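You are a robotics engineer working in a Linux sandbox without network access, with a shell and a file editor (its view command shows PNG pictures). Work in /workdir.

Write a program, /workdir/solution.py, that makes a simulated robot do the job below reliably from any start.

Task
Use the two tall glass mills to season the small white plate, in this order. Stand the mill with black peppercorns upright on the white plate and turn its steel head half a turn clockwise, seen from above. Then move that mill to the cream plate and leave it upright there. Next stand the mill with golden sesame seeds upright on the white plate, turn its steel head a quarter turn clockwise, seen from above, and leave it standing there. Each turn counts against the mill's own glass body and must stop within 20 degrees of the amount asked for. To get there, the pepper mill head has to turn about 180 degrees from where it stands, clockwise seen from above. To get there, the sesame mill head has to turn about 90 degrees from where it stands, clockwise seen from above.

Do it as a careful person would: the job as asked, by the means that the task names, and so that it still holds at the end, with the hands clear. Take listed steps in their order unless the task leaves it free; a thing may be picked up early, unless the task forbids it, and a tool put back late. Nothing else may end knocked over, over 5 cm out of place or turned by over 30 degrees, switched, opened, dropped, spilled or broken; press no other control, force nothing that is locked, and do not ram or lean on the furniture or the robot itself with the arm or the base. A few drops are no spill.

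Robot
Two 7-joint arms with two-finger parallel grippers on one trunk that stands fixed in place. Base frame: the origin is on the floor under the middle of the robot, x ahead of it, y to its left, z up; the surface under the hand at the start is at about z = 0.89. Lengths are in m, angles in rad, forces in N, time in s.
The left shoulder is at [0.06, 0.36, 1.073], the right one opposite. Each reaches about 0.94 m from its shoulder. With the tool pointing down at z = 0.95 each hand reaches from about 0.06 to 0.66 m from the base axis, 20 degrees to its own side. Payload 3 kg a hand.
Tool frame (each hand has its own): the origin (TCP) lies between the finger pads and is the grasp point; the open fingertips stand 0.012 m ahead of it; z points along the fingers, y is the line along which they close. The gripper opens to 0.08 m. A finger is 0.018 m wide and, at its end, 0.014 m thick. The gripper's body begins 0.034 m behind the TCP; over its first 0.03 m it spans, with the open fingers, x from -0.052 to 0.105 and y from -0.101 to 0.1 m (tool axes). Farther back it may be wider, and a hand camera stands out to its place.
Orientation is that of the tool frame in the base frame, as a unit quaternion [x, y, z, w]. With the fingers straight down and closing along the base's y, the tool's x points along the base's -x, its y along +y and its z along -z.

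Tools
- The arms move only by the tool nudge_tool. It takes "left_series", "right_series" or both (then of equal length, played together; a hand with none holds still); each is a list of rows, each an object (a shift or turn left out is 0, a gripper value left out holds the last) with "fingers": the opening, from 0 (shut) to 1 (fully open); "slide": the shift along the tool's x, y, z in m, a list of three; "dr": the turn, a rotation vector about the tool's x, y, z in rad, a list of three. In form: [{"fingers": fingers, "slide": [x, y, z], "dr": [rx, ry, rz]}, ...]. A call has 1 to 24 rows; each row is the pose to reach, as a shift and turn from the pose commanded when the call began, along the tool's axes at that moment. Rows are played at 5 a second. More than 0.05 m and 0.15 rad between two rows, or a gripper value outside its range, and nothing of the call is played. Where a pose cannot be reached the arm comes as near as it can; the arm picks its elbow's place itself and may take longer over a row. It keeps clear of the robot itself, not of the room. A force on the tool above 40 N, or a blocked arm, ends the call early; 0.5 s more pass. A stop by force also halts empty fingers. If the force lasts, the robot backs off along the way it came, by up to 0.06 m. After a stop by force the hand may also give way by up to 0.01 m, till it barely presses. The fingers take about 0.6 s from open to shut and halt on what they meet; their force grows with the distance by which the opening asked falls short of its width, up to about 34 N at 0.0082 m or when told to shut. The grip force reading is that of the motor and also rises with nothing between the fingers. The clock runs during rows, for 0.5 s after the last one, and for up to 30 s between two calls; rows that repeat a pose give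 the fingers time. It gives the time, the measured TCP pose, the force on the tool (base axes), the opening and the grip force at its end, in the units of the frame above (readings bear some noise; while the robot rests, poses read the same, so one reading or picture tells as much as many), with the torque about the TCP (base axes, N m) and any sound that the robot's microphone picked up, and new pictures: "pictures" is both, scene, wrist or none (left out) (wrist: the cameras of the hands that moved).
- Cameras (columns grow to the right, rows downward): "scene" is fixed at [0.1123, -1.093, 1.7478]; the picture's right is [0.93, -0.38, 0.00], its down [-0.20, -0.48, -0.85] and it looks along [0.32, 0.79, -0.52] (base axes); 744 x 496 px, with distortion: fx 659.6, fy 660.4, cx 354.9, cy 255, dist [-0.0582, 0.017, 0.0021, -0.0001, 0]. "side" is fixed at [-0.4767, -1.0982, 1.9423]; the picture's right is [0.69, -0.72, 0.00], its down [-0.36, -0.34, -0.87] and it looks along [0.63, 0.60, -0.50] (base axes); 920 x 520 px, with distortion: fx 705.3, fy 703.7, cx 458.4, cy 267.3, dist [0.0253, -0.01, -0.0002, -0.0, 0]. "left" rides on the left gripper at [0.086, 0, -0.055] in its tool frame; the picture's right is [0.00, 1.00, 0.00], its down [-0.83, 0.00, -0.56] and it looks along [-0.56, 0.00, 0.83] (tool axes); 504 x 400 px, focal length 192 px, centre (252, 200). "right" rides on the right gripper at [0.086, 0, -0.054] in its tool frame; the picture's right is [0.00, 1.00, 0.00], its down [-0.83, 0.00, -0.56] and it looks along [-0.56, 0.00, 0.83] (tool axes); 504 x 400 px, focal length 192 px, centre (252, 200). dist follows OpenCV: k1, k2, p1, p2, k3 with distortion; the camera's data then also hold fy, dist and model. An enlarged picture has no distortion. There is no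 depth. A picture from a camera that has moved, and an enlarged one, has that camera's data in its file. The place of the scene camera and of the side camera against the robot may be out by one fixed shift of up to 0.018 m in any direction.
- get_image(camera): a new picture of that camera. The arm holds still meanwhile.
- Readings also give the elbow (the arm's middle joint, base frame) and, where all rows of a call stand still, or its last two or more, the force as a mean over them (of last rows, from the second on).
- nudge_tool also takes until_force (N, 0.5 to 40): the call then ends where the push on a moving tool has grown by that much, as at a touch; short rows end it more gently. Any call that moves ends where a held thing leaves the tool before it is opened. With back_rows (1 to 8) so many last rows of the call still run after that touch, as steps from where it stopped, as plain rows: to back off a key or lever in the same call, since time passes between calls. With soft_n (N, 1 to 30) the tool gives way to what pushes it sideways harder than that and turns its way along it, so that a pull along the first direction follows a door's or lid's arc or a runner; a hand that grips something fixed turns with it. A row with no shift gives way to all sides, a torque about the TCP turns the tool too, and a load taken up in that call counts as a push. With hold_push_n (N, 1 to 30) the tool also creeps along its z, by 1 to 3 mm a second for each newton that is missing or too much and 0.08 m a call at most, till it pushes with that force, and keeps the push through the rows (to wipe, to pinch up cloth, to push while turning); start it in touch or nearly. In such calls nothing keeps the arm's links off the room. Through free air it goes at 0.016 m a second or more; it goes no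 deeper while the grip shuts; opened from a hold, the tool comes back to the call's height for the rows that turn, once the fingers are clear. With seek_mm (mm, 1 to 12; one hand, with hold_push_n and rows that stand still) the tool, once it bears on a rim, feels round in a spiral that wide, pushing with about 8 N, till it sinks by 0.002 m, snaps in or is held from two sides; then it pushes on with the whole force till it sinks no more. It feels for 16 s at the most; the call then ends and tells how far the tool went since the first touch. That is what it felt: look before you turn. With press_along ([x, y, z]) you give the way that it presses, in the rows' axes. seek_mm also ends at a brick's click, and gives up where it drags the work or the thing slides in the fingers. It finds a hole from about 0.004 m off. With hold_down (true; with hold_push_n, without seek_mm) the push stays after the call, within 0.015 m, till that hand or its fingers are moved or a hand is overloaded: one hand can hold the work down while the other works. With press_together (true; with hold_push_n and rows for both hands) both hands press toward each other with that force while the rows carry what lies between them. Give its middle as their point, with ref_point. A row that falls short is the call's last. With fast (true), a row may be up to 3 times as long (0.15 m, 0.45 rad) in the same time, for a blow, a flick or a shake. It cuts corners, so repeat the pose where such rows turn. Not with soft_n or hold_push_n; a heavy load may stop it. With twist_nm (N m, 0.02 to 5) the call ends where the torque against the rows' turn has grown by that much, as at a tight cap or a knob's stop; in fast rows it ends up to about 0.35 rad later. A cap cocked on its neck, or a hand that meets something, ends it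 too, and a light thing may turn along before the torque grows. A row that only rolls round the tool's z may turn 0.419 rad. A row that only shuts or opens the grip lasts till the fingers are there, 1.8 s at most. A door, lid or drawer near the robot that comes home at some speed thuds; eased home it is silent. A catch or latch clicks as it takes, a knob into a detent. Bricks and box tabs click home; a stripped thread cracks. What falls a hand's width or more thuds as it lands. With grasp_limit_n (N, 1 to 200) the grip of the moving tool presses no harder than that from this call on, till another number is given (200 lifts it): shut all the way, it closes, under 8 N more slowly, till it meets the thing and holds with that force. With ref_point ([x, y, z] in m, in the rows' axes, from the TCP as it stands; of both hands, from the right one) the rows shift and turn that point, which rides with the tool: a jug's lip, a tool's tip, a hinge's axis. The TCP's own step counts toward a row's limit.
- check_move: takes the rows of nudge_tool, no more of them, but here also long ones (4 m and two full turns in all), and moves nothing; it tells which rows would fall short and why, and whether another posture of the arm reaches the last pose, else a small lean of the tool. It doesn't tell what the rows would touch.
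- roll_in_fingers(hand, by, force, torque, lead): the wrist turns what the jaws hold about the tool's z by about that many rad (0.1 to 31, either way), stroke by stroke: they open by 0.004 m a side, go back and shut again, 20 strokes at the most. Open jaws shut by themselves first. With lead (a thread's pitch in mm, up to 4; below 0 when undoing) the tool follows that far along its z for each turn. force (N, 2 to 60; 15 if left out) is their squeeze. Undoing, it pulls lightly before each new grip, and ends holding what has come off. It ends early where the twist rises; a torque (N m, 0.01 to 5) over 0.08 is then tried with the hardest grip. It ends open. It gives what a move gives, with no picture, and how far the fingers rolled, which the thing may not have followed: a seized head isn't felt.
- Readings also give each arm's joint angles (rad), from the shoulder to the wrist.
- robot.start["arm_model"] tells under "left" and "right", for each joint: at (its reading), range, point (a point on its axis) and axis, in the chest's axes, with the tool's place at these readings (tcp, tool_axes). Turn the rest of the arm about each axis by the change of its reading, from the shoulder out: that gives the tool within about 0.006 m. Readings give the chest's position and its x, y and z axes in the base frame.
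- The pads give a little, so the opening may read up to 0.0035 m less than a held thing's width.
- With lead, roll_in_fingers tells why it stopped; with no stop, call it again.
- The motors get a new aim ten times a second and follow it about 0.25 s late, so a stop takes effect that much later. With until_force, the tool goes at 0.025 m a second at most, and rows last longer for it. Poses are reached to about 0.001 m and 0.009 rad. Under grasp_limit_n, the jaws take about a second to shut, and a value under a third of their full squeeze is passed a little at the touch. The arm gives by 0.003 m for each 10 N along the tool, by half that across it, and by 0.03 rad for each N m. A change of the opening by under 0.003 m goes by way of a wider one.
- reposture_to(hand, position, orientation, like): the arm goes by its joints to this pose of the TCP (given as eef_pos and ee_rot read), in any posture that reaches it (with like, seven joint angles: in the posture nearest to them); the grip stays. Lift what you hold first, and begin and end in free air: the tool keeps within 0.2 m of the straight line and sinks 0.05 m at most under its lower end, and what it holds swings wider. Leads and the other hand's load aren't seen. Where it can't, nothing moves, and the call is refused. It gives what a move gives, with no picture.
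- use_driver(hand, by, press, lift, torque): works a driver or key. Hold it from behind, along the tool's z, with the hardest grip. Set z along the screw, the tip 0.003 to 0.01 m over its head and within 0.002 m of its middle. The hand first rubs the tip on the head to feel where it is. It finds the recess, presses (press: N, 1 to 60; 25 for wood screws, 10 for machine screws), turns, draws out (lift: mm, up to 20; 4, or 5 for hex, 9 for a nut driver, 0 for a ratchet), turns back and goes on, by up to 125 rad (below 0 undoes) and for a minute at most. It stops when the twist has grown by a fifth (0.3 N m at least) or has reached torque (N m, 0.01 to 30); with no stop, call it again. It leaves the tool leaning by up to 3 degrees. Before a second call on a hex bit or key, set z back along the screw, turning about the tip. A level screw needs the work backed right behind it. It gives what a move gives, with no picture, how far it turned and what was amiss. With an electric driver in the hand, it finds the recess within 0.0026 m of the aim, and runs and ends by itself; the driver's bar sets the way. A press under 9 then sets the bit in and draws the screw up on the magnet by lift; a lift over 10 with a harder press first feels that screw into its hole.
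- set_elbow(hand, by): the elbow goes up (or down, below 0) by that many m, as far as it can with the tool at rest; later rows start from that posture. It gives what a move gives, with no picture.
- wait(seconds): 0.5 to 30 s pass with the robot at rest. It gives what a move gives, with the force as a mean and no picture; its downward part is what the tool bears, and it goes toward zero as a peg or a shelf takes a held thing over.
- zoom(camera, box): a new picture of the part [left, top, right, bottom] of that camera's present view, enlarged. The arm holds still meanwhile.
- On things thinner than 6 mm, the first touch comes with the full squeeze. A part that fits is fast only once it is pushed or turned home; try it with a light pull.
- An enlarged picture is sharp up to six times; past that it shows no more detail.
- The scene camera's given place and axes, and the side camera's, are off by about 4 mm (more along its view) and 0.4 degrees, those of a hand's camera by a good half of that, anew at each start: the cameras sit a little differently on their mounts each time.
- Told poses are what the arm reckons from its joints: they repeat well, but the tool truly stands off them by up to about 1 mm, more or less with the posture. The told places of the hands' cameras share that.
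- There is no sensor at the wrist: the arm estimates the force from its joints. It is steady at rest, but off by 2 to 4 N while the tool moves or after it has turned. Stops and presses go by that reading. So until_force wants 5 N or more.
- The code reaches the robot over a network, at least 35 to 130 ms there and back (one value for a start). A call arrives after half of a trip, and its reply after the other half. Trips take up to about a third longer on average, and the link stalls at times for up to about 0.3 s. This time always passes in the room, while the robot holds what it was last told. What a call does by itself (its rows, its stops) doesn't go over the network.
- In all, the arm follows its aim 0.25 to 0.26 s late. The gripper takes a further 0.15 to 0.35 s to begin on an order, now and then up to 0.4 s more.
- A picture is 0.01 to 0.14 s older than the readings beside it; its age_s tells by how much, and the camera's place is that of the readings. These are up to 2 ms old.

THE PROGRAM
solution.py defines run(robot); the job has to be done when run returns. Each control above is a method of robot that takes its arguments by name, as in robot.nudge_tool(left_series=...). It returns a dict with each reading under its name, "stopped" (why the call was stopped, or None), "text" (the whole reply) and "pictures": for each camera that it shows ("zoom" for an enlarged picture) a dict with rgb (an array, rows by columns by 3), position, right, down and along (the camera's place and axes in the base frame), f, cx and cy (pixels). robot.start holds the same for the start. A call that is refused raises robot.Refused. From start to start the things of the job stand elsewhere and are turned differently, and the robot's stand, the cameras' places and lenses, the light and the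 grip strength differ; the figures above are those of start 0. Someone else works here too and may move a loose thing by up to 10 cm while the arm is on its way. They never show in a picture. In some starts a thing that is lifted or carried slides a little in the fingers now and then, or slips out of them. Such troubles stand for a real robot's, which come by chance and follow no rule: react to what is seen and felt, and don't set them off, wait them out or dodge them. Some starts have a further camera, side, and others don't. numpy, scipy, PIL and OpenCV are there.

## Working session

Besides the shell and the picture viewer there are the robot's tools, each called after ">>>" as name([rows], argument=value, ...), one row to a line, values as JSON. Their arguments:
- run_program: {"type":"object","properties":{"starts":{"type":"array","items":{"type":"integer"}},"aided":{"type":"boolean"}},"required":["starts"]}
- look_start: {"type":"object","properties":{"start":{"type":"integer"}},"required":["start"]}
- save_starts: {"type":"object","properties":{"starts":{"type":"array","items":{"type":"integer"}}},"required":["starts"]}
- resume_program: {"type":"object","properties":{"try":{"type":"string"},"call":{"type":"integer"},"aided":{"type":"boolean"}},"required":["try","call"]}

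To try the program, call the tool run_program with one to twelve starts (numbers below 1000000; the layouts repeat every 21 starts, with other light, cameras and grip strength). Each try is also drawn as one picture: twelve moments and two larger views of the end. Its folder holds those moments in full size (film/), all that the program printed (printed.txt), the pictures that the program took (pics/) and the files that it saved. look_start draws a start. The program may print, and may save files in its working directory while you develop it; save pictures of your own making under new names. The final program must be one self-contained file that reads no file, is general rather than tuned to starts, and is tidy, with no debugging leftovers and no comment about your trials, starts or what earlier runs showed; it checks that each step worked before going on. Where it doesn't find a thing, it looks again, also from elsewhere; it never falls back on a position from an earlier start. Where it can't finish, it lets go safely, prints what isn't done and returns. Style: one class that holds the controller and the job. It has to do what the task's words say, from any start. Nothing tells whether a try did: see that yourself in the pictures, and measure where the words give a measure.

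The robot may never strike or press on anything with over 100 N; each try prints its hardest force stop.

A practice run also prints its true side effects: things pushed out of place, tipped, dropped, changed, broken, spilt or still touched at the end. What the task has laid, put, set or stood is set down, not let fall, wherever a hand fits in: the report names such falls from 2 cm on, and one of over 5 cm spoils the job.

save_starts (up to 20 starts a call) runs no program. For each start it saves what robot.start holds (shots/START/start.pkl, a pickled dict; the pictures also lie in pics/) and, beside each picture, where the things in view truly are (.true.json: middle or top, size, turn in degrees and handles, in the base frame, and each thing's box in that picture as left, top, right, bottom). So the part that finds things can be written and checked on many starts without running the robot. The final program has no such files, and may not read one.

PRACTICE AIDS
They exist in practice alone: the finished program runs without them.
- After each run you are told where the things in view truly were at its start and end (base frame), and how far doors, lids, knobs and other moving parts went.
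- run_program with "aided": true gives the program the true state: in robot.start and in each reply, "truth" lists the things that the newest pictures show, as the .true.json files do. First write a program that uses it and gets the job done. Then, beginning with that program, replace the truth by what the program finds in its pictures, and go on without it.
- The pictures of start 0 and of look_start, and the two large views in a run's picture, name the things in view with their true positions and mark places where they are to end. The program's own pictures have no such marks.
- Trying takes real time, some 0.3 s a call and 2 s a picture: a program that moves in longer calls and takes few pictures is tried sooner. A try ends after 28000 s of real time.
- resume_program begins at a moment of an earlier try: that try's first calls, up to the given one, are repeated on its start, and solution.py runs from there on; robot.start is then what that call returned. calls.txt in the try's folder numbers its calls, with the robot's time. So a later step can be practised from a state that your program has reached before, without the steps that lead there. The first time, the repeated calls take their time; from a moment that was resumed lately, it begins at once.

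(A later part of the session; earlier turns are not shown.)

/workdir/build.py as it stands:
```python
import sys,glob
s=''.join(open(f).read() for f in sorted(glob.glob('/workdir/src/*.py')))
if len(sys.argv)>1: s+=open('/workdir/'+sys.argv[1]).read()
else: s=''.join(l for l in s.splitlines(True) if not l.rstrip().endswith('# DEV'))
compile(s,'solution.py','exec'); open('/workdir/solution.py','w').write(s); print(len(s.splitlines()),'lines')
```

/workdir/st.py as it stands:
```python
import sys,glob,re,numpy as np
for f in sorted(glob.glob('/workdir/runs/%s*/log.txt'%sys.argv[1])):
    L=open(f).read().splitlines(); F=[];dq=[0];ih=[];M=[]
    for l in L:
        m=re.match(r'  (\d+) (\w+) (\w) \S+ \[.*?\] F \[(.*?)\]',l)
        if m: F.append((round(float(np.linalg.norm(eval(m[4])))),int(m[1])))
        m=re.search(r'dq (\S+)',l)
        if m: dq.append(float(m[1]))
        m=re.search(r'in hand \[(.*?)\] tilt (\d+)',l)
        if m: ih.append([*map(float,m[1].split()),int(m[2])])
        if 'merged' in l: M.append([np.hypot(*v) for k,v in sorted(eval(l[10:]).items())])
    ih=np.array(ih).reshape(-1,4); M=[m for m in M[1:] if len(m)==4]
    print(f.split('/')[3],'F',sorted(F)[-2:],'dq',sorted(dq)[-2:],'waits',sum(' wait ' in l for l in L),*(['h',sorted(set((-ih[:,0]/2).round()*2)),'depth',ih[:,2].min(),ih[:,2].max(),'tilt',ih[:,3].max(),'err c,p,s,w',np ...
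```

>>> run_program(starts=[1069,1070,1072,1081,1089,1096,1113,1136,1158,1182,1205,1230])

```text
start 1069: the program ran to its end; ended at 259 s after 179 calls; force stops 0; side effects: none; picture: runs/017_start1069/film.png
truly, at the start (base frame, m): pepper mill middle [0.802, 0.034, 0.959], turned -34.0 degrees; side plate middle [0.612, 0.06, 0.9], turned -177.0 degrees; pepper mill head middle [0.802, 0.034, 1.053], turned to 0.0 degrees (shut 0.0, open 360.0); side plate middle [0.414, -0.194, 0.9], turned 47.0 degrees; sesame mill middle [0.769, -0.124, 0.959], turned 94.0 degrees; sesame mill head middle [0.769, -0.124, 1.053], turned to 0.0 degrees (shut 0.0, open 360.0); cotton glove middle [0.735, -0.184, 1.342], its own corners [[0.681, -0.134, 1.339], [0.697, -0.165, 1.267], [0.772, -0.226, 1.265], [0.761, -0.197, 1.436]], 22% lying open; ladle middle [0.743, 0.136, 1.326], turned -38.0 degrees; palm scrubber middle [0.736, -0.082, 1.36], turned -150.0 degrees; serving spoon middle [0.746, 0.099, 1.323], turned -38.0 degrees; palm scrubber middle [0.754, -0.113, 1.352], turned -150.0 degrees; rubber glove middle [0.74, -0.3, 1.285], its own corners [[0.672, -0.261, 1.217], [0.675, -0.28, 1.226], [0.799, -0.334, 1.149], [0.775, -0.308, 1.449]], 15% lying open; cotton glove middle [0.767, -0.18, 1.342], its own corners [[0.73, -0.138, 1.265], [0.741, -0.167, 1.436], [0.821, -0.23, 1.339], [0.805, -0.199, 1.267]], 23% lying open; narrow turner middle [0.744, 0.051, 1.327], turned -38.0 degrees; rubber glove middle [0.762, -0.287, 1.285], its own corners [[0.696, -0.244, 1.217], [0.727, -0.279, 1.448], [0.826, -0.312, 1.149], [0.805, -0.294, 1.234]], 16% lying open; wooden spatula middle [0.745, -0.045, 1.285], turned -38.0 degrees
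truly, at the end (base frame, m): pepper mill middle [0.411, -0.196, 0.966], turned -39.0 degrees; side plate middle [0.612, 0.06, 0.9], turned -177.0 degrees; pepper mill head middle [0.411, -0.196, 1.059], turned to -179.4 degrees (shut 0.0, open 360.0); side plate middle [0.414, -0.194, 0.9], turned 47.0 degrees; sesame mill middle [0.611, 0.06, 0.966], turned 94.0 degrees; sesame mill head middle [0.611, 0.06, 1.059], turned to -89.8 degrees (shut 0.0, open 360.0); rubber glove middle [0.74, -0.3, 1.285], its own corners [[0.672, -0.261, 1.217], [0.675, -0.28, 1.226], [0.799, -0.334, 1.149], [0.775, -0.308, 1.449]], 15% lying open; rubber glove middle [0.762, -0.287, 1.285], its own corners [[0.696, -0.244, 1.217], [0.727, -0.279, 1.448], [0.826, -0.312, 1.149], [0.805, -0.294, 1.234]], 16% lying open; cotton glove middle [0.735, -0.184, 1.342], its own corners [[0.681, -0.134, 1.339], [0.697, -0.165, 1.267], [0.772, -0.226, 1.265], [0.761, -0.197, 1.436]], 22% lying open
truly, parts that move: pepper mill head turns from 0 (shut) to 360 (open) degrees: 0 at the start, -179.4 to 0 on the way, -179.4 at the end; sesame mill head turns from 0 (shut) to 360 (open) degrees: 0 at the start, -89.8 to 0 on the way, -89.8 at the end; filter tap lever turns from 0 (shut) to 35 (open) degrees: -0 at the start, -0 to -0 on the way, -0 at the end; kitchen scale tare button slides from 0 (shut) to 2 (open) mm: -0 at the start, -0 to -0 on the way, -0 at the end
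Done: turned the pepper mill by 179 and the sesame mill by 90 degrees.
calls 179 shots 50 events []

start 1070: the program ran to its end; ended at 249 s after 183 calls; force stops 0; side effects: none; picture: runs/017_start1070/film.png
truly, at the start (base frame, m): pepper mill middle [0.8, 0.11, 0.959], turned -136.0 degrees; side plate middle [0.434, 0.108, 0.9], turned 105.0 degrees; pepper mill head middle [0.8, 0.11, 1.053], turned to 0.0 degrees (shut 0.0, open 360.0); side plate middle [0.677, -0.261, 0.9], turned 79.0 degrees; sesame mill middle [0.801, -0.028, 0.959], turned -25.0 degrees; sesame mill head middle [0.801, -0.028, 1.053], turned to 0.0 degrees (shut 0.0, open 360.0); cotton glove middle [0.735, -0.184, 1.342], its own corners [[0.681, -0.134, 1.339], [0.697, -0.165, 1.267], [0.772, -0.226, 1.265], [0.761, -0.197, 1.436]], 22% lying open; palm scrubber middle [0.736, -0.082, 1.36], turned -150.0 degrees; ladle middle [0.743, 0.136, 1.326], turned -38.0 degrees; palm scrubber middle [0.754, -0.113, 1.352], turned -150.0 degrees; serving spoon middle [0.746, 0.099, 1.323], turned -38.0 degrees; cotton glove middle [0.767, -0.18, 1.342], its own corners [[0.73, -0.138, 1.265], [0.741, -0.167, 1.436], [0.821, -0.23, 1.339], [0.805, -0.199, 1.267]], 23% lying open; narrow turner middle [0.744, 0.051, 1.327], turned -38.0 degrees; wooden spatula middle [0.745, -0.045, 1.285], turned -38.0 degrees; wide turner middle [0.746, 0.006, 1.32], turned -38.0 degrees; rubber glove middle [0.74, -0.3, 1.285], its own corners [[0.672, -0.261, 1.217], [0.675, -0.28, 1.226], [0.799, -0.334, 1.149], [0.775, -0.308, 1.449]], 15% lying open
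truly, at the end (base frame, m): pepper mill middle [0.676, -0.261, 0.966], turned -145.0 degrees; side plate middle [0.434, 0.108, 0.9], turned 105.0 degrees; pepper mill head middle [0.676, -0.261, 1.059], turned to -179.7 degrees (shut 0.0, open 360.0); side plate middle [0.677, -0.261, 0.9], turned 79.0 degrees; sesame mill middle [0.434, 0.107, 0.966], turned -28.0 degrees; sesame mill head middle [0.434, 0.107, 1.059], turned to -90.3 degrees (shut 0.0, open 360.0); rubber glove middle [0.74, -0.3, 1.285], its own corners [[0.672, -0.261, 1.217], [0.675, -0.28, 1.226], [0.799, -0.334, 1.149], [0.775, -0.308, 1.449]], 15% lying open; rubber glove middle [0.762, -0.287, 1.285], its own corners [[0.696, -0.244, 1.217], [0.727, -0.279, 1.448], [0.826, -0.312, 1.149], [0.805, -0.294, 1.234]], 16% lying open; cotton glove middle [0.735, -0.184, 1.342], its own corners [[0.681, -0.134, 1.339], [0.697, -0.165, 1.267], [0.772, -0.226, 1.265], [0.761, -0.197, 1.436]], 22% lying open
truly, parts that move: pepper mill head turns from 0 (shut) to 360 (open) degrees: 0 at the start, -179.7 to 0 on the way, -179.7 at the end; sesame mill head turns from 0 (shut) to 360 (open) degrees: 0 at the start, -90.3 to 0 on the way, -90.3 at the end; small tongs arm turns from 0 (shut) to 3 (open) degrees: -0 at the start, -0 to -0 on the way, -0 at the end; filter tap lever turns from 0 (shut) to 35 (open) degrees: -0 at the start, -0 to -0 on the way, -0 at the end; long tongs arm turns from 0 (shut) to 4 (open) degrees: -0 at the start, -0 to -0 on the way, -0 at the end
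Done: turned the pepper mill by 180 and the sesame mill by 90 degrees.
calls 183 shots 58 events []

start 1072: the program ran to its end; ended at 258 s after 179 calls; force stops 0; side effects: none; picture: runs/017_start1072/film.png
truly, at the start (base frame, m): pepper mill middle [0.793, 0.069, 0.959], turned 42.0 degrees; side plate middle [0.38, 0.16, 0.9], turned 110.0 degrees; pepper mill head middle [0.793, 0.069, 1.053], turned to 0.0 degrees (shut 0.0, open 360.0); side plate middle [0.611, -0.284, 0.9], turned -22.0 degrees; sesame mill middle [0.917, 0.009, 0.959], turned 152.0 degrees; sesame mill head middle [0.917, 0.009, 1.053], turned to 0.0 degrees (shut 0.0, open 360.0); rubber glove middle [0.74, -0.249, 1.285], its own corners [[0.672, -0.211, 1.217], [0.675, -0.23, 1.226], [0.799, -0.284, 1.149], [0.775, -0.257, 1.449]], 15% lying open; cotton glove middle [0.735, -0.134, 1.342], its own corners [[0.681, -0.084, 1.339], [0.697, -0.115, 1.267], [0.772, -0.176, 1.265], [0.761, -0.147, 1.436]], 22% lying open; rubber glove middle [0.762, -0.236, 1.285], its own corners [[0.696, -0.194, 1.217], [0.727, -0.229, 1.448], [0.826, -0.261, 1.149], [0.805, -0.243, 1.234]], 16% lying open; ladle middle [0.743, 0.186, 1.326], turned -38.0 degrees; serving spoon middle [0.746, 0.149, 1.323], turned -38.0 degrees; rubber glove loop middle [0.744, -0.243, 1.46], turned -91.0 degrees; cotton glove middle [0.767, -0.13, 1.342], its own corners [[0.73, -0.088, 1.265], [0.741, -0.117, 1.436], [0.821, -0.18, 1.339], [0.805, -0.149, 1.267]], 23% lying open; cotton glove loop middle [0.744, -0.132, 1.447], turned -91.0 degrees; narrow turner middle [0.744, 0.101, 1.327], turned -38.0 degrees; rubber glove loop middle [0.758, -0.243, 1.46], turned -91.0 degrees
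truly, at the end (base frame, m): pepper mill middle [0.61, -0.285, 0.966], turned 23.0 degrees; side plate middle [0.38, 0.16, 0.9], turned 110.0 degrees; pepper mill head middle [0.61, -0.285, 1.059], turned to -179.3 degrees (shut 0.0, open 360.0); side plate middle [0.611, -0.284, 0.9], turned -22.0 degrees; sesame mill middle [0.381, 0.16, 0.966], turned -177.0 degrees; sesame mill head middle [0.381, 0.16, 1.059], turned to -90.2 degrees (shut 0.0, open 360.0); rubber glove middle [0.74, -0.249, 1.285], its own corners [[0.672, -0.211, 1.217], [0.675, -0.23, 1.226], [0.799, -0.284, 1.149], [0.775, -0.257, 1.449]], 15% lying open; rubber glove middle [0.762, -0.236, 1.285], its own corners [[0.696, -0.194, 1.217], [0.727, -0.229, 1.448], [0.826, -0.261, 1.149], [0.805, -0.243, 1.234]], 16% lying open; mug middle [0.58, 0.37, 0.937], turned 110.0 degrees
truly, parts that move: pepper mill head turns from 0 (shut) to 360 (open) degrees: 0 at the start, -179.3 to 0 on the way, -179.3 at the end; sesame mill head turns from 0 (shut) to 360 (open) degrees: 0 at the start, -90.2 to 0 on the way, -90.2 at the end; filter tap lever turns from 0 (shut) to 35 (open) degrees: -0 at the start, -0 to -0 on the way, -0 at the end; small tongs arm turns from 0 (shut) to 3 (open) degrees: -0 at the start, -0 to -0 on the way, -0 at the end; long tongs arm turns from 0 (shut) to 4 (open) degrees: -0 at the start, -0 to -0 on the way, -0 at the end
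Done: turned the pepper mill by 180 and the sesame mill by 90 degrees.
calls 179 shots 57 events []

start 1081: the program ran to its end; ended at 298 s after 188 calls; force stops 0; side effects: none; picture: runs/017_start1081/film.png
truly, at the start (base frame, m): pepper mill middle [0.89, 0.012, 0.959], turned -90.0 degrees; side plate middle [0.359, -0.046, 0.9], turned -84.0 degrees; pepper mill head middle [0.89, 0.012, 1.053], turned to 0.0 degrees (shut 0.0, open 360.0); side plate middle [0.622, -0.19, 0.9], turned 145.0 degrees; sesame mill middle [0.89, -0.057, 0.959], turned -90.0 degrees; sesame mill head middle [0.89, -0.057, 1.053], turned to -0.0 degrees (shut 0.0, open 360.0); ladle middle [0.743, 0.136, 1.326], turned -38.0 degrees; serving spoon middle [0.746, 0.099, 1.323], turned -38.0 degrees; narrow turner middle [0.744, 0.051, 1.327], turned -38.0 degrees; cotton glove middle [0.735, -0.184, 1.342], its own corners [[0.681, -0.134, 1.339], [0.697, -0.165, 1.267], [0.772, -0.226, 1.265], [0.761, -0.197, 1.436]], 22% lying open; cotton glove loop middle [0.744, -0.182, 1.447], turned -91.0 degrees; wide turner middle [0.746, 0.006, 1.32], turned -38.0 degrees; rubber glove loop middle [0.744, -0.293, 1.46], turned -91.0 degrees; cotton glove loop middle [0.758, -0.182, 1.447], turned -91.0 degrees; rubber glove loop middle [0.758, -0.293, 1.46], turned -91.0 degrees; palm scrubber middle [0.736, -0.082, 1.36], turned -150.0 degrees
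truly, at the end (base frame, m): pepper mill middle [0.62, -0.19, 0.966], turned -90.0 degrees; side plate middle [0.359, -0.046, 0.9], turned -84.0 degrees; pepper mill head middle [0.62, -0.19, 1.059], turned to -180.0 degrees (shut 0.0, open 360.0); side plate middle [0.622, -0.19, 0.9], turned 145.0 degrees; sesame mill middle [0.355, -0.047, 0.966], turned -89.0 degrees; sesame mill head middle [0.355, -0.047, 1.059], turned to -90.0 degrees (shut 0.0, open 360.0); rubber glove middle [0.74, -0.3, 1.285], its own corners [[0.672, -0.261, 1.217], [0.675, -0.28, 1.226], [0.799, -0.334, 1.149], [0.775, -0.308, 1.449]], 15% lying open; rubber glove middle [0.762, -0.287, 1.285], its own corners [[0.696, -0.244, 1.217], [0.727, -0.279, 1.448], [0.826, -0.312, 1.149], [0.805, -0.294, 1.234]], 16% lying open; rubber glove loop middle [0.744, -0.293, 1.46], turned -91.0 degrees; cotton glove middle [0.735, -0.184, 1.342], its own corners [[0.681, -0.134, 1.339], [0.697, -0.165, 1.267], [0.772, -0.226, 1.265], [0.761, -0.197, 1.436]], 22% lying open; rubber glove loop middle [0.758, -0.293, 1.46], turned -91.0 degrees
truly, parts that move: pepper mill head turns from 0 (shut) to 360 (open) degrees: 0 at the start, -180 to 0 on the way, -180 at the end; sesame mill head turns from 0 (shut) to 360 (open) degrees: -0 at the start, -90 to -0 on the way, -90 at the end; kitchen scale tare button slides from 0 (shut) to 2 (open) mm: -0 at the start, -0 to -0 on the way, -0 at the end; room light switch turns from -5 (shut) to 5 (open) degrees: 5 at the start, 5 to 5 on the way, 5 at the end; downlight switch turns from -5 (shut) to 5 (open) degrees: 5 at the start, 5 to 5 on the way, 5 at the end; strip light switch turns from -5 (shut) to 5 (open) degrees: 5 at the start, 5 to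 5 on the way, 5 at the end
Done: turned the pepper mill by 180 and the sesame mill by 90 degrees.
calls 188 shots 59 events ['8 plan_fetch fail', '8 plan_fetch fail', '8 plan_fetch fail', '8 plan_detour fail']

start 1089: the program ran to its end; ended at 358 s after 234 calls; force stops 0; side effects: none; picture: runs/017_start1089/film.png
truly, at the start (base frame, m): pepper mill middle [0.89, 0.012, 0.959], turned -90.0 degrees; side plate middle [0.707, 0.057, 0.9], turned 91.0 degrees; pepper mill head middle [0.89, 0.012, 1.053], turned to 0.0 degrees (shut 0.0, open 360.0); side plate middle [0.436, -0.321, 0.9], turned 90.0 degrees; sesame mill middle [0.89, -0.056, 0.959], turned -90.0 degrees; sesame mill head middle [0.89, -0.056, 1.053], turned to -0.0 degrees (shut 0.0, open 360.0); ladle middle [0.743, 0.136, 1.326], turned -38.0 degrees; cotton glove middle [0.735, -0.184, 1.342], its own corners [[0.681, -0.134, 1.339], [0.697, -0.165, 1.267], [0.772, -0.226, 1.265], [0.761, -0.197, 1.436]], 22% lying open; serving spoon middle [0.746, 0.099, 1.323], turned -38.0 degrees; rubber glove middle [0.74, -0.299, 1.285], its own corners [[0.672, -0.261, 1.217], [0.675, -0.28, 1.226], [0.799, -0.334, 1.149], [0.775, -0.307, 1.449]], 15% lying open; narrow turner middle [0.744, 0.051, 1.327], turned -38.0 degrees; rubber glove middle [0.762, -0.286, 1.285], its own corners [[0.696, -0.244, 1.217], [0.727, -0.279, 1.448], [0.826, -0.311, 1.149], [0.805, -0.293, 1.234]], 16% lying open; cotton glove loop middle [0.744, -0.182, 1.447], turned -91.0 degrees; cotton glove middle [0.767, -0.18, 1.342], its own corners [[0.73, -0.138, 1.265], [0.741, -0.167, 1.436], [0.821, -0.23, 1.339], [0.805, -0.199, 1.267]], 23% lying open; rubber glove loop middle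 [0.744, -0.293, 1.46], turned -91.0 degrees; palm scrubber middle [0.736, -0.082, 1.36], turned -150.0 degrees
truly, at the end (base frame, m): pepper mill middle [0.435, -0.321, 0.966], turned -117.0 degrees; side plate middle [0.707, 0.057, 0.9], turned 91.0 degrees; pepper mill head middle [0.435, -0.321, 1.059], turned to -179.1 degrees (shut 0.0, open 360.0); side plate middle [0.436, -0.321, 0.9], turned 90.0 degrees; sesame mill middle [0.706, 0.058, 0.966], turned -81.0 degrees; sesame mill head middle [0.706, 0.058, 1.059], turned to -89.7 degrees (shut 0.0, open 360.0); rubber glove middle [0.739, -0.299, 1.285], its own corners [[0.67, -0.259, 1.218], [0.673, -0.278, 1.227], [0.795, -0.334, 1.148], [0.775, -0.308, 1.449]], 15% lying open; rubber glove middle [0.76, -0.287, 1.285], its own corners [[0.695, -0.242, 1.218], [0.727, -0.278, 1.448], [0.822, -0.314, 1.149], [0.803, -0.295, 1.233]], 16% lying open; rubber glove loop middle [0.744, -0.293, 1.46], turned -91.0 degrees; cotton glove middle [0.735, -0.184, 1.342], its own corners [[0.681, -0.134, 1.339], [0.697, -0.165, 1.267], [0.772, -0.226, 1.265], [0.761, -0.197, 1.436]], 22% lying open
truly, parts that move: pepper mill head turns from 0 (shut) to 360 (open) degrees: 0 at the start, -179.1 to 0 on the way, -179.1 at the end; sesame mill head turns from 0 (shut) to 360 (open) degrees: -0 at the start, -89.7 to 0.1 on the way, -89.7 at the end; kitchen scale tare button slides from 0 (shut) to 2 (open) mm: -0 at the start, -0 to -0 on the way, -0 at the end; filter tap lever turns from 0 (shut) to 35 (open) degrees: -0 at the start, -0 to -0 on the way, -0 at the end
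Done: turned the pepper mill by 179 and the sesame mill by 90 degrees.
calls 234 shots 54 events ['8 plan_detour fail']

start 1096: the program ran to its end; ended at 265 s after 183 calls; force stops 0; side effects: none; picture: runs/017_start1096/film.png
truly, at the start (base frame, m): pepper mill middle [0.784, 0.108, 0.959], turned -154.0 degrees; side plate middle [0.528, 0.078, 0.9], turned -69.0 degrees; pepper mill head middle [0.784, 0.108, 1.053], turned to 0.0 degrees (shut 0.0, open 360.0); side plate middle [0.627, -0.229, 0.9], turned 144.0 degrees; sesame mill middle [0.89, 0.043, 0.959], turned -90.0 degrees; sesame mill head middle [0.89, 0.043, 1.053], turned to -0.0 degrees (shut 0.0, open 360.0); rubber glove middle [0.74, -0.2, 1.285], its own corners [[0.672, -0.161, 1.217], [0.675, -0.18, 1.226], [0.799, -0.234, 1.149], [0.775, -0.208, 1.449]], 15% lying open; rubber glove middle [0.762, -0.187, 1.285], its own corners [[0.696, -0.144, 1.217], [0.727, -0.179, 1.448], [0.826, -0.212, 1.149], [0.805, -0.194, 1.234]], 16% lying open; rubber glove loop middle [0.744, -0.193, 1.46], turned -91.0 degrees; cotton glove middle [0.735, -0.084, 1.342], its own corners [[0.681, -0.034, 1.339], [0.697, -0.065, 1.267], [0.772, -0.126, 1.265], [0.761, -0.097, 1.436]], 22% lying open; cotton glove middle [0.767, -0.08, 1.342], its own corners [[0.73, -0.038, 1.265], [0.741, -0.067, 1.436], [0.821, -0.13, 1.339], [0.805, -0.099, 1.267]], 23% lying open; cotton glove loop middle [0.744, -0.082, 1.447], turned -91.0 degrees; serving spoon middle [0.746, 0.199, 1.323], turned -38.0 degrees; narrow turner middle [0.745, 0.151, 1.327], turned -38.0 degrees; ladle middle [0.743, 0.236, 1.326], turned -38.0 degrees; wide turner middle [0.746, 0.106, 1.32], turned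 -38.0 degrees
truly, at the end (base frame, m): pepper mill middle [0.626, -0.233, 0.966], turned -153.0 degrees; side plate middle [0.528, 0.078, 0.9], turned -69.0 degrees; pepper mill head middle [0.626, -0.233, 1.059], turned to -179.8 degrees (shut 0.0, open 360.0); side plate middle [0.627, -0.229, 0.9], turned 144.0 degrees; sesame mill middle [0.526, 0.079, 0.966], turned -90.0 degrees; sesame mill head middle [0.526, 0.079, 1.059], turned to -90.0 degrees (shut 0.0, open 360.0); ladle middle [0.743, 0.236, 1.326], turned -38.0 degrees; rubber glove middle [0.739, -0.199, 1.285], its own corners [[0.67, -0.159, 1.218], [0.673, -0.178, 1.227], [0.795, -0.234, 1.148], [0.775, -0.208, 1.449]], 15% lying open; mug middle [0.58, 0.42, 0.937], turned 110.0 degrees; serving spoon middle [0.746, 0.199, 1.323], turned -38.0 degrees
truly, parts that move: pepper mill head turns from 0 (shut) to 360 (open) degrees: 0 at the start, -179.8 to 0 on the way, -179.8 at the end; sesame mill head turns from 0 (shut) to 360 (open) degrees: -0 at the start, -90 to -0 on the way, -90 at the end; filter tap lever turns from 0 (shut) to 35 (open) degrees: -0 at the start, -0 to -0 on the way, -0 at the end; hand soap pump slides from 0 (shut) to 16 (open) mm: -0 at the start, -0 to -0 on the way, -0 at the end; small tongs arm turns from 0 (shut) to 3 (open) degrees: -0 at the start, -0 to -0 on the way, -0 at the end; tap spout turns from 0 (shut) to 60 (open) degrees: 0 at the start, 0 to 0 on the way, 0 at the end
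Done: turned the pepper mill by 180 and the sesame mill by 90 degrees.
calls 183 shots 58 events ['114 refused', '114 travel fail', '114 take fail']

start 1113: the program ran to its end; ended at 243 s after 167 calls; force stops 0; side effects: none; picture: runs/017_start1113/film.png
truly, at the start (base frame, m): pepper mill middle [0.782, 0.095, 0.959], turned 119.0 degrees; side plate middle [0.551, 0.03, 0.9], turned 126.0 degrees; pepper mill head middle [0.782, 0.095, 1.053], turned to 0.0 degrees (shut 0.0, open 360.0); side plate middle [0.373, -0.305, 0.9], turned 174.0 degrees; sesame mill middle [0.762, -0.084, 0.959], turned 66.0 degrees; sesame mill head middle [0.762, -0.084, 1.053], turned to 0.0 degrees (shut 0.0, open 360.0); ladle middle [0.743, 0.136, 1.326], turned -38.0 degrees; cotton glove middle [0.735, -0.184, 1.342], its own corners [[0.681, -0.134, 1.339], [0.697, -0.165, 1.267], [0.772, -0.226, 1.265], [0.761, -0.197, 1.436]], 22% lying open; serving spoon middle [0.746, 0.099, 1.323], turned -38.0 degrees; narrow turner middle [0.744, 0.051, 1.327], turned -38.0 degrees; palm scrubber middle [0.736, -0.082, 1.36], turned -150.0 degrees; rubber glove middle [0.74, -0.299, 1.285], its own corners [[0.672, -0.261, 1.217], [0.675, -0.28, 1.226], [0.799, -0.334, 1.149], [0.775, -0.307, 1.449]], 15% lying open; palm scrubber middle [0.754, -0.113, 1.352], turned -150.0 degrees; wide turner middle [0.746, 0.006, 1.32], turned -38.0 degrees; cotton glove middle [0.767, -0.18, 1.342], its own corners [[0.73, -0.138, 1.265], [0.741, -0.167, 1.436], [0.821, -0.23, 1.339], [0.805, -0.199, 1.267]], 23% lying open; rubber glove middle [0.762, -0.286, 1.285], its own corners [[0.696, -0.244, 1.217], [0.727, -0.279, 1.448], [0.826, -0.311, 1.149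], [0.805, -0.293, 1.234]], 16% lying open
truly, at the end (base frame, m): pepper mill middle [0.373, -0.306, 0.966], turned 116.0 degrees; side plate middle [0.551, 0.03, 0.9], turned 126.0 degrees; pepper mill head middle [0.373, -0.306, 1.059], turned to -180.2 degrees (shut 0.0, open 360.0); side plate middle [0.373, -0.305, 0.9], turned 175.0 degrees; sesame mill middle [0.553, 0.028, 0.966], turned 65.0 degrees; sesame mill head middle [0.553, 0.028, 1.059], turned to -89.3 degrees (shut 0.0, open 360.0); rubber glove middle [0.74, -0.299, 1.285], its own corners [[0.672, -0.261, 1.217], [0.675, -0.28, 1.226], [0.799, -0.334, 1.149], [0.775, -0.307, 1.449]], 15% lying open; rubber glove middle [0.762, -0.286, 1.285], its own corners [[0.696, -0.244, 1.217], [0.727, -0.279, 1.448], [0.826, -0.311, 1.149], [0.805, -0.293, 1.234]], 16% lying open; cotton glove middle [0.735, -0.184, 1.342], its own corners [[0.681, -0.134, 1.339], [0.697, -0.165, 1.267], [0.772, -0.226, 1.265], [0.761, -0.197, 1.436]], 22% lying open
truly, parts that move: pepper mill head turns from 0 (shut) to 360 (open) degrees: 0 at the start, -180.2 to 0 on the way, -180.2 at the end; sesame mill head turns from 0 (shut) to 360 (open) degrees: 0 at the start, -89.3 to 0 on the way, -89.3 at the end; kitchen scale tare button slides from 0 (shut) to 2 (open) mm: -0 at the start, -0 to -0 on the way, -0 at the end
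Done: turned the pepper mill by 180 and the sesame mill by 89 degrees.
calls 167 shots 49 events []

start 1136: the program ran to its end; ended at 244 s after 175 calls; force stops 0; side effects: none; picture: runs/017_start1136/film.png
truly, at the start (base frame, m): pepper mill middle [0.827, 0.035, 0.959], turned -160.0 degrees; side plate middle [0.47, 0.125, 0.9], turned -80.0 degrees; pepper mill head middle [0.827, 0.035, 1.053], turned to 0.0 degrees (shut 0.0, open 360.0); side plate middle [0.664, -0.185, 0.9], turned 46.0 degrees; sesame mill middle [0.865, -0.087, 0.959], turned 92.0 degrees; sesame mill head middle [0.865, -0.087, 1.053], turned to 0.0 degrees (shut 0.0, open 360.0); ladle middle [0.843, 0.136, 1.326], turned -38.0 degrees; serving spoon middle [0.846, 0.099, 1.323], turned -38.0 degrees; narrow turner middle [0.844, 0.051, 1.327], turned -38.0 degrees; cotton glove middle [0.835, -0.184, 1.342], its own corners [[0.781, -0.134, 1.339], [0.797, -0.165, 1.267], [0.872, -0.226, 1.265], [0.861, -0.197, 1.436]], 22% lying open; wide turner middle [0.846, 0.006, 1.32], turned -38.0 degrees; rubber glove middle [0.84, -0.299, 1.285], its own corners [[0.772, -0.261, 1.217], [0.775, -0.28, 1.226], [0.899, -0.334, 1.149], [0.875, -0.307, 1.449]], 15% lying open; palm scrubber middle [0.836, -0.082, 1.36], turned -150.0 degrees; cotton glove middle [0.867, -0.18, 1.342], its own corners [[0.83, -0.138, 1.265], [0.841, -0.167, 1.436], [0.921, -0.23, 1.339], [0.905, -0.199, 1.267]], 23% lying open; rubber glove middle [0.862, -0.286, 1.285], its own corners [[0.796, -0.244, 1.217], [0.827, -0.279, 1.448], [0.926, -0.311, 1.149], [0.905, -0.293, 1.234]], 16% lying open; palm scrubber middle [0.854, -0.113, 1.352], turned -150.0 degrees
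truly, at the end (base frame, m): pepper mill middle [0.666, -0.182, 0.966], turned -160.0 degrees; side plate middle [0.47, 0.125, 0.9], turned -80.0 degrees; pepper mill head middle [0.666, -0.182, 1.059], turned to -180.5 degrees (shut 0.0, open 360.0); side plate middle [0.664, -0.185, 0.9], turned 46.0 degrees; sesame mill middle [0.47, 0.126, 0.966], turned 120.0 degrees; sesame mill head middle [0.47, 0.126, 1.059], turned to -90.1 degrees (shut 0.0, open 360.0)
truly, parts that move: pepper mill head turns from 0 (shut) to 360 (open) degrees: 0 at the start, -180.5 to 0 on the way, -180.5 at the end; sesame mill head turns from 0 (shut) to 360 (open) degrees: 0 at the start, -90.1 to 0 on the way, -90.1 at the end; downlight switch turns from -5 (shut) to 5 (open) degrees: 5 at the start, 5 to 5 on the way, 5 at the end
Done: turned the pepper mill by 181 and the sesame mill by 90 degrees.
calls 175 shots 54 events []

start 1158: the program ran to its end; ended at 246 s after 175 calls; force stops 0; side effects: none; picture: runs/017_start1158/film.png
truly, at the start (base frame, m): pepper mill middle [0.704, 0.121, 0.959], turned 156.0 degrees; side plate middle [0.526, 0.02, 0.9], turned -75.0 degrees; pepper mill head middle [0.704, 0.121, 1.053], turned to 0.0 degrees (shut 0.0, open 360.0); side plate middle [0.601, -0.253, 0.9], turned 180.0 degrees; sesame mill middle [0.782, -0.042, 0.959], turned -167.0 degrees; sesame mill head middle [0.782, -0.042, 1.053], turned to 0.0 degrees (shut 0.0, open 360.0); ladle middle [0.743, 0.136, 1.326], turned -38.0 degrees; serving spoon middle [0.746, 0.099, 1.323], turned -38.0 degrees; cotton glove middle [0.735, -0.184, 1.342], its own corners [[0.681, -0.134, 1.339], [0.697, -0.165, 1.267], [0.772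, -0.226, 1.265], [0.761, -0.197, 1.436]], 22% lying open; narrow turner middle [0.744, 0.051, 1.327], turned -38.0 degrees; rubber glove middle [0.74, -0.3, 1.285], its own corners [[0.672, -0.261, 1.217], [0.675, -0.28, 1.226], [0.799, -0.334, 1.149], [0.775, -0.308, 1.449]], 15% lying open; palm scrubber middle [0.736, -0.082, 1.36], turned -150.0 degrees; wide turner middle [0.746, 0.006, 1.32], turned -38.0 degrees; palm scrubber middle [0.754, -0.113, 1.352], turned -150.0 degrees; cotton glove middle [0.767, -0.18, 1.342], its own corners [[0.73, -0.138, 1.265], [0.741, -0.167, 1.436], [0.821, -0.23, 1.339], [0.805, -0.199, 1.267]], 23% lying open; rubber glove middle [0.762, -0.287, 1.285], its own corners [[0.696, -0.244, 1.217], [0.727, -0.279, 1.448], [0.826, -0.312, 1.149], [0.805, -0.294, 1.234]], 16% lying open
truly, at the end (base frame, m): pepper mill middle [0.599, -0.252, 0.966], turned 156.0 degrees; side plate middle [0.526, 0.02, 0.9], turned -75.0 degrees; pepper mill head middle [0.599, -0.252, 1.059], turned to -179.6 degrees (shut 0.0, open 360.0); side plate middle [0.601, -0.253, 0.9], turned 180.0 degrees; sesame mill middle [0.527, 0.018, 0.966], turned -167.0 degrees; sesame mill head middle [0.527, 0.018, 1.059], turned to -89.5 degrees (shut 0.0, open 360.0); rubber glove middle [0.74, -0.3, 1.285], its own corners [[0.672, -0.261, 1.217], [0.675, -0.28, 1.226], [0.799, -0.334, 1.149], [0.775, -0.308, 1.449]], 15% lying open; rubber glove middle [0.762, -0.287, 1.285], its own corners [[0.696, -0.244, 1.217], [0.727, -0.279, 1.448], [0.826, -0.312, 1.149], [0.805, -0.294, 1.234]], 16% lying open; cotton glove middle [0.735, -0.184, 1.342], its own corners [[0.681, -0.134, 1.339], [0.697, -0.165, 1.267], [0.772, -0.226, 1.265], [0.761,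 -0.197, 1.436]], 22% lying open
truly, parts that move: pepper mill head turns from 0 (shut) to 360 (open) degrees: 0 at the start, -179.6 to 0 on the way, -179.6 at the end; sesame mill head turns from 0 (shut) to 360 (open) degrees: 0 at the start, -89.5 to 0 on the way, -89.5 at the end; kitchen scale tare button slides from 0 (shut) to 2 (open) mm: -0 at the start, -0 to -0 on the way, -0 at the end; small tongs arm turns from 0 (shut) to 3 (open) degrees: -0 at the start, -0 to -0 on the way, -0 at the end
Done: turned the pepper mill by 180 and the sesame mill by 89 degrees.
calls 175 shots 53 events []

start 1182: the program ran to its end; ended at 247 s after 175 calls; force stops 0; side effects: none; picture: runs/017_start1182/film.png
truly, at the start (base frame, m): pepper mill middle [0.789, 0.043, 0.959], turned 83.0 degrees; side plate middle [0.475, 0.099, 0.9], turned 161.0 degrees; pepper mill head middle [0.789, 0.043, 1.053], turned to 0.0 degrees (shut 0.0, open 360.0); side plate middle [0.516, -0.356, 0.9], turned -152.0 degrees; sesame mill middle [0.751, -0.082, 0.959], turned -142.0 degrees; sesame mill head middle [0.751, -0.082, 1.053], turned to 0.0 degrees (shut 0.0, open 360.0); rubber glove middle [0.74, -0.3, 1.285], its own corners [[0.672, -0.261, 1.217], [0.675, -0.28, 1.226], [0.799, -0.334, 1.149], [0.775, -0.308, 1.449]], 15% lying open; rubber glove middle [0.762, -0.287, 1.285], its own corners [[0.696, -0.244, 1.217], [0.727, -0.279, 1.448], [0.826, -0.312, 1.149], [0.805, -0.294, 1.234]], 16% lying open; cotton glove middle [0.735, -0.184, 1.342], its own corners [[0.681, -0.134, 1.339], [0.697, -0.165, 1.267], [0.772, -0.226, 1.265], [0.761, -0.197, 1.436]], 22% lying open; rubber glove loop middle [0.744, -0.293, 1.46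], turned -91.0 degrees; rubber glove loop middle [0.758, -0.293, 1.46], turned -91.0 degrees; cotton glove middle [0.767, -0.18, 1.342], its own corners [[0.73, -0.138, 1.265], [0.741, -0.167, 1.436], [0.821, -0.23, 1.339], [0.805, -0.199, 1.267]], 23% lying open; palm scrubber middle [0.754, -0.113, 1.352], turned -150.0 degrees; ladle middle [0.743, 0.136, 1.326], turned -38.0 degrees; palm scrubber middle [0.736, -0.082, 1.36], turned -150.0 degrees; serving spoon middle [0.746, 0.099, 1.323], turned -38.0 degrees
truly, at the end (base frame, m): pepper mill middle [0.52, -0.353, 0.966], turned 70.0 degrees; side plate middle [0.475, 0.099, 0.9], turned 161.0 degrees; pepper mill head middle [0.52, -0.353, 1.059], turned to -179.0 degrees (shut 0.0, open 360.0); side plate middle [0.516, -0.356, 0.9], turned -152.0 degrees; sesame mill middle [0.474, 0.1, 0.966], turned -142.0 degrees; sesame mill head middle [0.474, 0.1, 1.059], turned to -90.3 degrees (shut 0.0, open 360.0); rubber glove middle [0.74, -0.3, 1.285], its own corners [[0.672, -0.261, 1.217], [0.675, -0.28, 1.226], [0.799, -0.334, 1.149], [0.775, -0.308, 1.449]], 15% lying open; rubber glove middle [0.762, -0.287, 1.285], its own corners [[0.696, -0.244, 1.217], [0.727, -0.279, 1.448], [0.826, -0.312, 1.149], [0.805, -0.294, 1.234]], 16% lying open; rubber glove loop middle [0.744, -0.293, 1.46], turned -91.0 degrees; cotton glove middle [0.735, -0.184, 1.342], its own corners [[0.681, -0.134, 1.339], [0.697, -0.165, 1.267], [0.772, -0.226, 1.265], [0.761, -0.197, 1.436]], 22% lying open; rubber glove loop middle [0.758, -0.293, 1.46], turned -91.0 degrees
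truly, parts that move: pepper mill head turns from 0 (shut) to 360 (open) degrees: 0 at the start, -179.1 to 0 on the way, -179 at the end; sesame mill head turns from 0 (shut) to 360 (open) degrees: 0 at the start, -90.3 to 0 on the way, -90.3 at the end; filter tap lever turns from 0 (shut) to 35 (open) degrees: -0 at the start, -0 to -0 on the way, -0 at the end; cutlery drawer slides from 0 (shut) to 420 (open) mm: 0 at the start, 0 to 0 on the way, 0 at the end; small tongs arm turns from 0 (shut) to 3 (open) degrees: -0 at the start, -0 to -0 on the way, -0 at the end
Done: turned the pepper mill by 179 and the sesame mill by 90 degrees.
calls 175 shots 53 events []

start 1205: the program ran to its end; ended at 294 s after 201 calls; force stops 0; side effects: none; picture: runs/017_start1205/film.png
truly, at the start (base frame, m): pepper mill middle [0.843, -0.048, 0.959], turned -177.0 degrees; side plate middle [0.424, 0.088, 0.9], turned -30.0 degrees; pepper mill head middle [0.843, -0.048, 1.053], turned to 0.0 degrees (shut 0.0, open 360.0); side plate middle [0.384, -0.176, 0.9], turned 179.0 degrees; sesame mill middle [0.744, -0.084, 0.959], turned 7.0 degrees; sesame mill head middle [0.744, -0.084, 1.053], turned to 0.0 degrees (shut 0.0, open 360.0); cotton glove middle [0.735, -0.184, 1.342], its own corners [[0.681, -0.134, 1.339], [0.697, -0.165, 1.267], [0.772, -0.226, 1.265], [0.761, -0.197, 1.436]], 22% lying open; ladle middle [0.743, 0.136, 1.326], turned -38.0 degrees; serving spoon middle [0.746, 0.099, 1.323], turned -38.0 degrees; rubber glove middle [0.74, -0.299, 1.285], its own corners [[0.672, -0.261, 1.217], [0.675, -0.28, 1.226], [0.799, -0.334, 1.149], [0.775, -0.307, 1.449]], 15% lying open; palm scrubber middle [0.736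, -0.082, 1.36], turned -150.0 degrees; cotton glove middle [0.767, -0.18, 1.342], its own corners [[0.73, -0.138, 1.265], [0.741, -0.167, 1.436], [0.821, -0.23, 1.339], [0.805, -0.199, 1.267]], 23% lying open; palm scrubber middle [0.754, -0.113, 1.352], turned -150.0 degrees; narrow turner middle [0.744, 0.051, 1.327], turned -38.0 degrees; rubber glove middle [0.762, -0.286, 1.285], its own corners [[0.696, -0.244, 1.217], [0.727, -0.279, 1.448], [0.826, -0.311, 1.149], [0.805, -0.293, 1.234]], 16% lying open; wide turner middle [0.746, 0.006, 1.32], turned -38.0 degrees
truly, at the end (base frame, m): pepper mill middle [0.387, -0.171, 0.966], turned -175.0 degrees; side plate middle [0.424, 0.088, 0.9], turned -30.0 degrees; pepper mill head middle [0.387, -0.171, 1.059], turned to -179.5 degrees (shut 0.0, open 360.0); side plate middle [0.384, -0.176, 0.9], turned 179.0 degrees; sesame mill middle [0.423, 0.088, 0.966], turned -18.0 degrees; sesame mill head middle [0.423, 0.088, 1.059], turned to -89.7 degrees (shut 0.0, open 360.0); rubber glove middle [0.74, -0.299, 1.285], its own corners [[0.672, -0.261, 1.217], [0.675, -0.28, 1.226], [0.799, -0.334, 1.149], [0.775, -0.307, 1.449]], 15% lying open; rubber glove middle [0.762, -0.286, 1.285], its own corners [[0.696, -0.244, 1.217], [0.727, -0.279, 1.448], [0.826, -0.311, 1.149], [0.805, -0.293, 1.234]], 16% lying open; cotton glove middle [0.735, -0.184, 1.342], its own corners [[0.681, -0.134, 1.339], [0.697, -0.165, 1.267], [0.772, -0.226, 1.265], [0.761, -0.197, 1.436]], 22% lying open
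truly, parts that move: pepper mill head turns from 0 (shut) to 360 (open) degrees: 0 at the start, -179.5 to 0 on the way, -179.5 at the end; sesame mill head turns from 0 (shut) to 360 (open) degrees: 0 at the start, -89.7 to 0 on the way, -89.7 at the end; room light switch turns from -5 (shut) to 5 (open) degrees: 5 at the start, 5 to 5 on the way, 5 at the end; downlight switch turns from -5 (shut) to 5 (open) degrees: 5 at the start, 5 to 5 on the way, 5 at the end
Done: turned the pepper mill by 180 and the sesame mill by 90 degrees.
calls 201 shots 64 events ['8 plan_fetch fail', '8 plan_fetch fail', '8 plan_fetch fail']

start 1230: the program ran to its end; ended at 238 s after 168 calls; force stops 0; side effects: none; picture: runs/017_start1230/film.png
truly, at the start (base frame, m): pepper mill middle [0.791, -0.061, 0.959], turned 177.0 degrees; side plate middle [0.413, 0.085, 0.9], turned -3.0 degrees; pepper mill head middle [0.791, -0.061, 1.053], turned to 0.0 degrees (shut 0.0, open 360.0); side plate middle [0.552, -0.378, 0.9], turned -165.0 degrees; sesame mill middle [0.736, -0.162, 0.959], turned -42.0 degrees; sesame mill head middle [0.736, -0.162, 1.053], turned to 0.0 degrees (shut 0.0, open 360.0); ladle middle [0.793, 0.086, 1.326], turned -38.0 degrees; serving spoon middle [0.796, 0.049, 1.323], turned -38.0 degrees; narrow turner middle [0.794, 0.001, 1.327], turned -38.0 degrees; wide turner middle [0.796, -0.044, 1.32], turned -38.0 degrees; wooden spatula middle [0.795, -0.095, 1.285], turned -38.0 degrees; cotton glove middle [0.785, -0.234, 1.342], its own corners [[0.731, -0.184, 1.339], [0.747, -0.215, 1.267], [0.822, -0.276, 1.265], [0.811, -0.247, 1.436]], 22% lying open; palm scrubber middle [0.786, -0.132, 1.36], turned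 -150.0 degrees; palm scrubber middle [0.804, -0.163, 1.352], turned -150.0 degrees; cotton glove middle [0.817, -0.23, 1.342], its own corners [[0.78, -0.188, 1.265], [0.791, -0.217, 1.436], [0.871, -0.28, 1.339], [0.855, -0.249, 1.267]], 23% lying open; rubber glove middle [0.79, -0.35, 1.285], its own corners [[0.722, -0.311, 1.217], [0.725, -0.33, 1.226], [0.849, -0.384, 1.149], [0.825, -0.358, 1.449]], 15% lying open
truly, at the end (base frame, m): pepper mill middle [0.55, -0.381, 0.966], turned -162.0 degrees; side plate middle [0.413, 0.085, 0.9], turned -3.0 degrees; pepper mill head middle [0.55, -0.381, 1.059], turned to -179.7 degrees (shut 0.0, open 360.0); side plate middle [0.552, -0.378, 0.9], turned -165.0 degrees; sesame mill middle [0.411, 0.086, 0.966], turned -42.0 degrees; sesame mill head middle [0.411, 0.086, 1.059], turned to -90.0 degrees (shut 0.0, open 360.0); rubber glove middle [0.79, -0.35, 1.285], its own corners [[0.722, -0.311, 1.217], [0.725, -0.33, 1.226], [0.849, -0.384, 1.149], [0.825, -0.358, 1.449]], 15% lying open
truly, parts that move: pepper mill head turns from 0 (shut) to 360 (open) degrees: 0 at the start, -179.7 to 0 on the way, -179.7 at the end; sesame mill head turns from 0 (shut) to 360 (open) degrees: 0 at the start, -90 to 0 on the way, -90 at the end; small tongs arm turns from 0 (shut) to 3 (open) degrees: -0 at the start, -0 to -0 on the way, -0 at the end
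Done: turned the pepper mill by 180 and the sesame mill by 89 degrees.
calls 168 shots 52 events []
```

```bash
cd /workdir && python build.py && cp solution.py final_v1.py && python st.py 017 | cut -c1-100; grep -h "REFUSED" runs/017*/log.txt | cut -c1-420; grep -h -B3 -A1 " wait " runs/01[57]*/log.txt | grep "^  [0-9]" | cut -c1-120; awk '/> turn_head/{f=1} /> withdraw/{f=0} f' runs/017_start1113/log.txt | grep nudg | cut -c1-110 | head -14
```

```text
1137 lines
017_start1069 F [(10, 87), (10, 95)] dq [0.125, 0.129] waits 0
017_start1070 F [(5, 170), (7, 55)] dq [0.077, 0.111] waits 0
017_start1072 F [(8, 162), (9, 148)] dq [0.14, 0.206] waits 0
017_start1081 F [(6, 176), (7, 175)] dq [0.089, 0.092] waits 0
017_start1089 F [(8, 140), (8, 142)] dq [0.06, 0.075] waits 0
017_start1096 F [(8, 84), (8, 92)] dq [0.059, 0.063] waits 0
017_start1113 F [(4, 152), (5, 22)] dq [0.11, 0.123] waits 0
017_start1136 F [(11, 87), (11, 93)] dq [0.092, 0.119] waits 0
017_start1158 F [(9, 149), (10, 157)] dq [0.059, 0.173] waits 0
017_start1182 F [(5, 160), (6, 93)] dq [0.11, 0.195] waits 0
017_start1205 F [(10, 160), (11, 154)] dq [0.077, 0.078] waits 0
017_start1230 F [(11, 24), (11, 28)] dq [0.092, 0.123] waits 0
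114 reposture_to REFUSED it found no way there; nothing moved {'hand': 'right', 'position': [0.6279671834333972, -0.14770345896325132, 1.3249455507416492], 'like': [0.2658343865175292, -0.08807083061099397, 0.3449161390615518, 2.157225738976659, -2.1706597273864547, 1.425141990490681, -0.4246777860666105], 'orientation': [0.4648566178553424, -0.24953464261374833, 0.8494468413888524, 0.008991697627408299]}
  157 nudg l 212.2 [0.6527, -0.1964, 1.032] F [3.9, 2.4, -5.8] w 0.0424 0.0   
  158 wait 213.3 [(0.0416, 37.1), (0.0796, 0.0)]
  52 nudg l 68.0 [0.5522, 0.03, 0.9937] F [-0.6, -0.7, 3.9] w 0.0423 30.0   
  53 nudg r 69.0 [0.5521, 0.0306, 1.1168] F [0.6, 0.3, -0.5] w 0.0801 0.1   
  54 nudg r 71.5 [0.5516, 0.0303, 1.071] F [1.1, -0.6, 1.4] w 0.0801 0.1   
  55 nudg r 73.4 [0.5524, 0.0298, 1.0713] F [2.3, 0.2, 0.9] w 0.0577 30.3   
  56 nudg r 77.0 [0.5526, 0.0303, 1.0715] F [1.6, -1.6, -0.7] w 0.0577 29.9   
  57 nudg r 78.5 [0.5524, 0.0304, 1.0716] F [-1.4, 1.3, -0.6] w 0.0794 0.0   
  58 nudg r 82.1 [0.5517, 0.03, 1.0719] F [0.3, 0.2, 0.7] w 0.0794 0.1   
  59 nudg r 84.0 [0.5522, 0.0301, 1.0721] F [1.8, -1.7, 0.9] w 0.0584 29.9   
  60 nudg r 87.8 [0.5524, 0.0301, 1.072] F [0.7, -0.7, 2.0] w 0.0584 29.7   
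  61 nudg r 89.2 [0.5519, 0.0303, 1.0717] F [-0.8, 1.4, -0.4] w 0.0794 0.1   
  62 nudg r 92.9 [0.5521, 0.0301, 1.0711] F [-0.6, -0.9, -0.2] w 0.0794 0.1   
  63 nudg r 94.3 [0.5534, 0.0304, 1.1521] F [0.8, -0.6, 1.4] w 0.0794 0.1   
  148 nudg l 210.9 [0.5516, 0.0292, 0.994] F [-0.7, -1.1, 1.0] w 0.0423 30.3   
  149 nudg r 211.9 [0.552, 0.029, 1.1174] F [1.8, -2.5, 0.9] w 0.0798 0.0   
```

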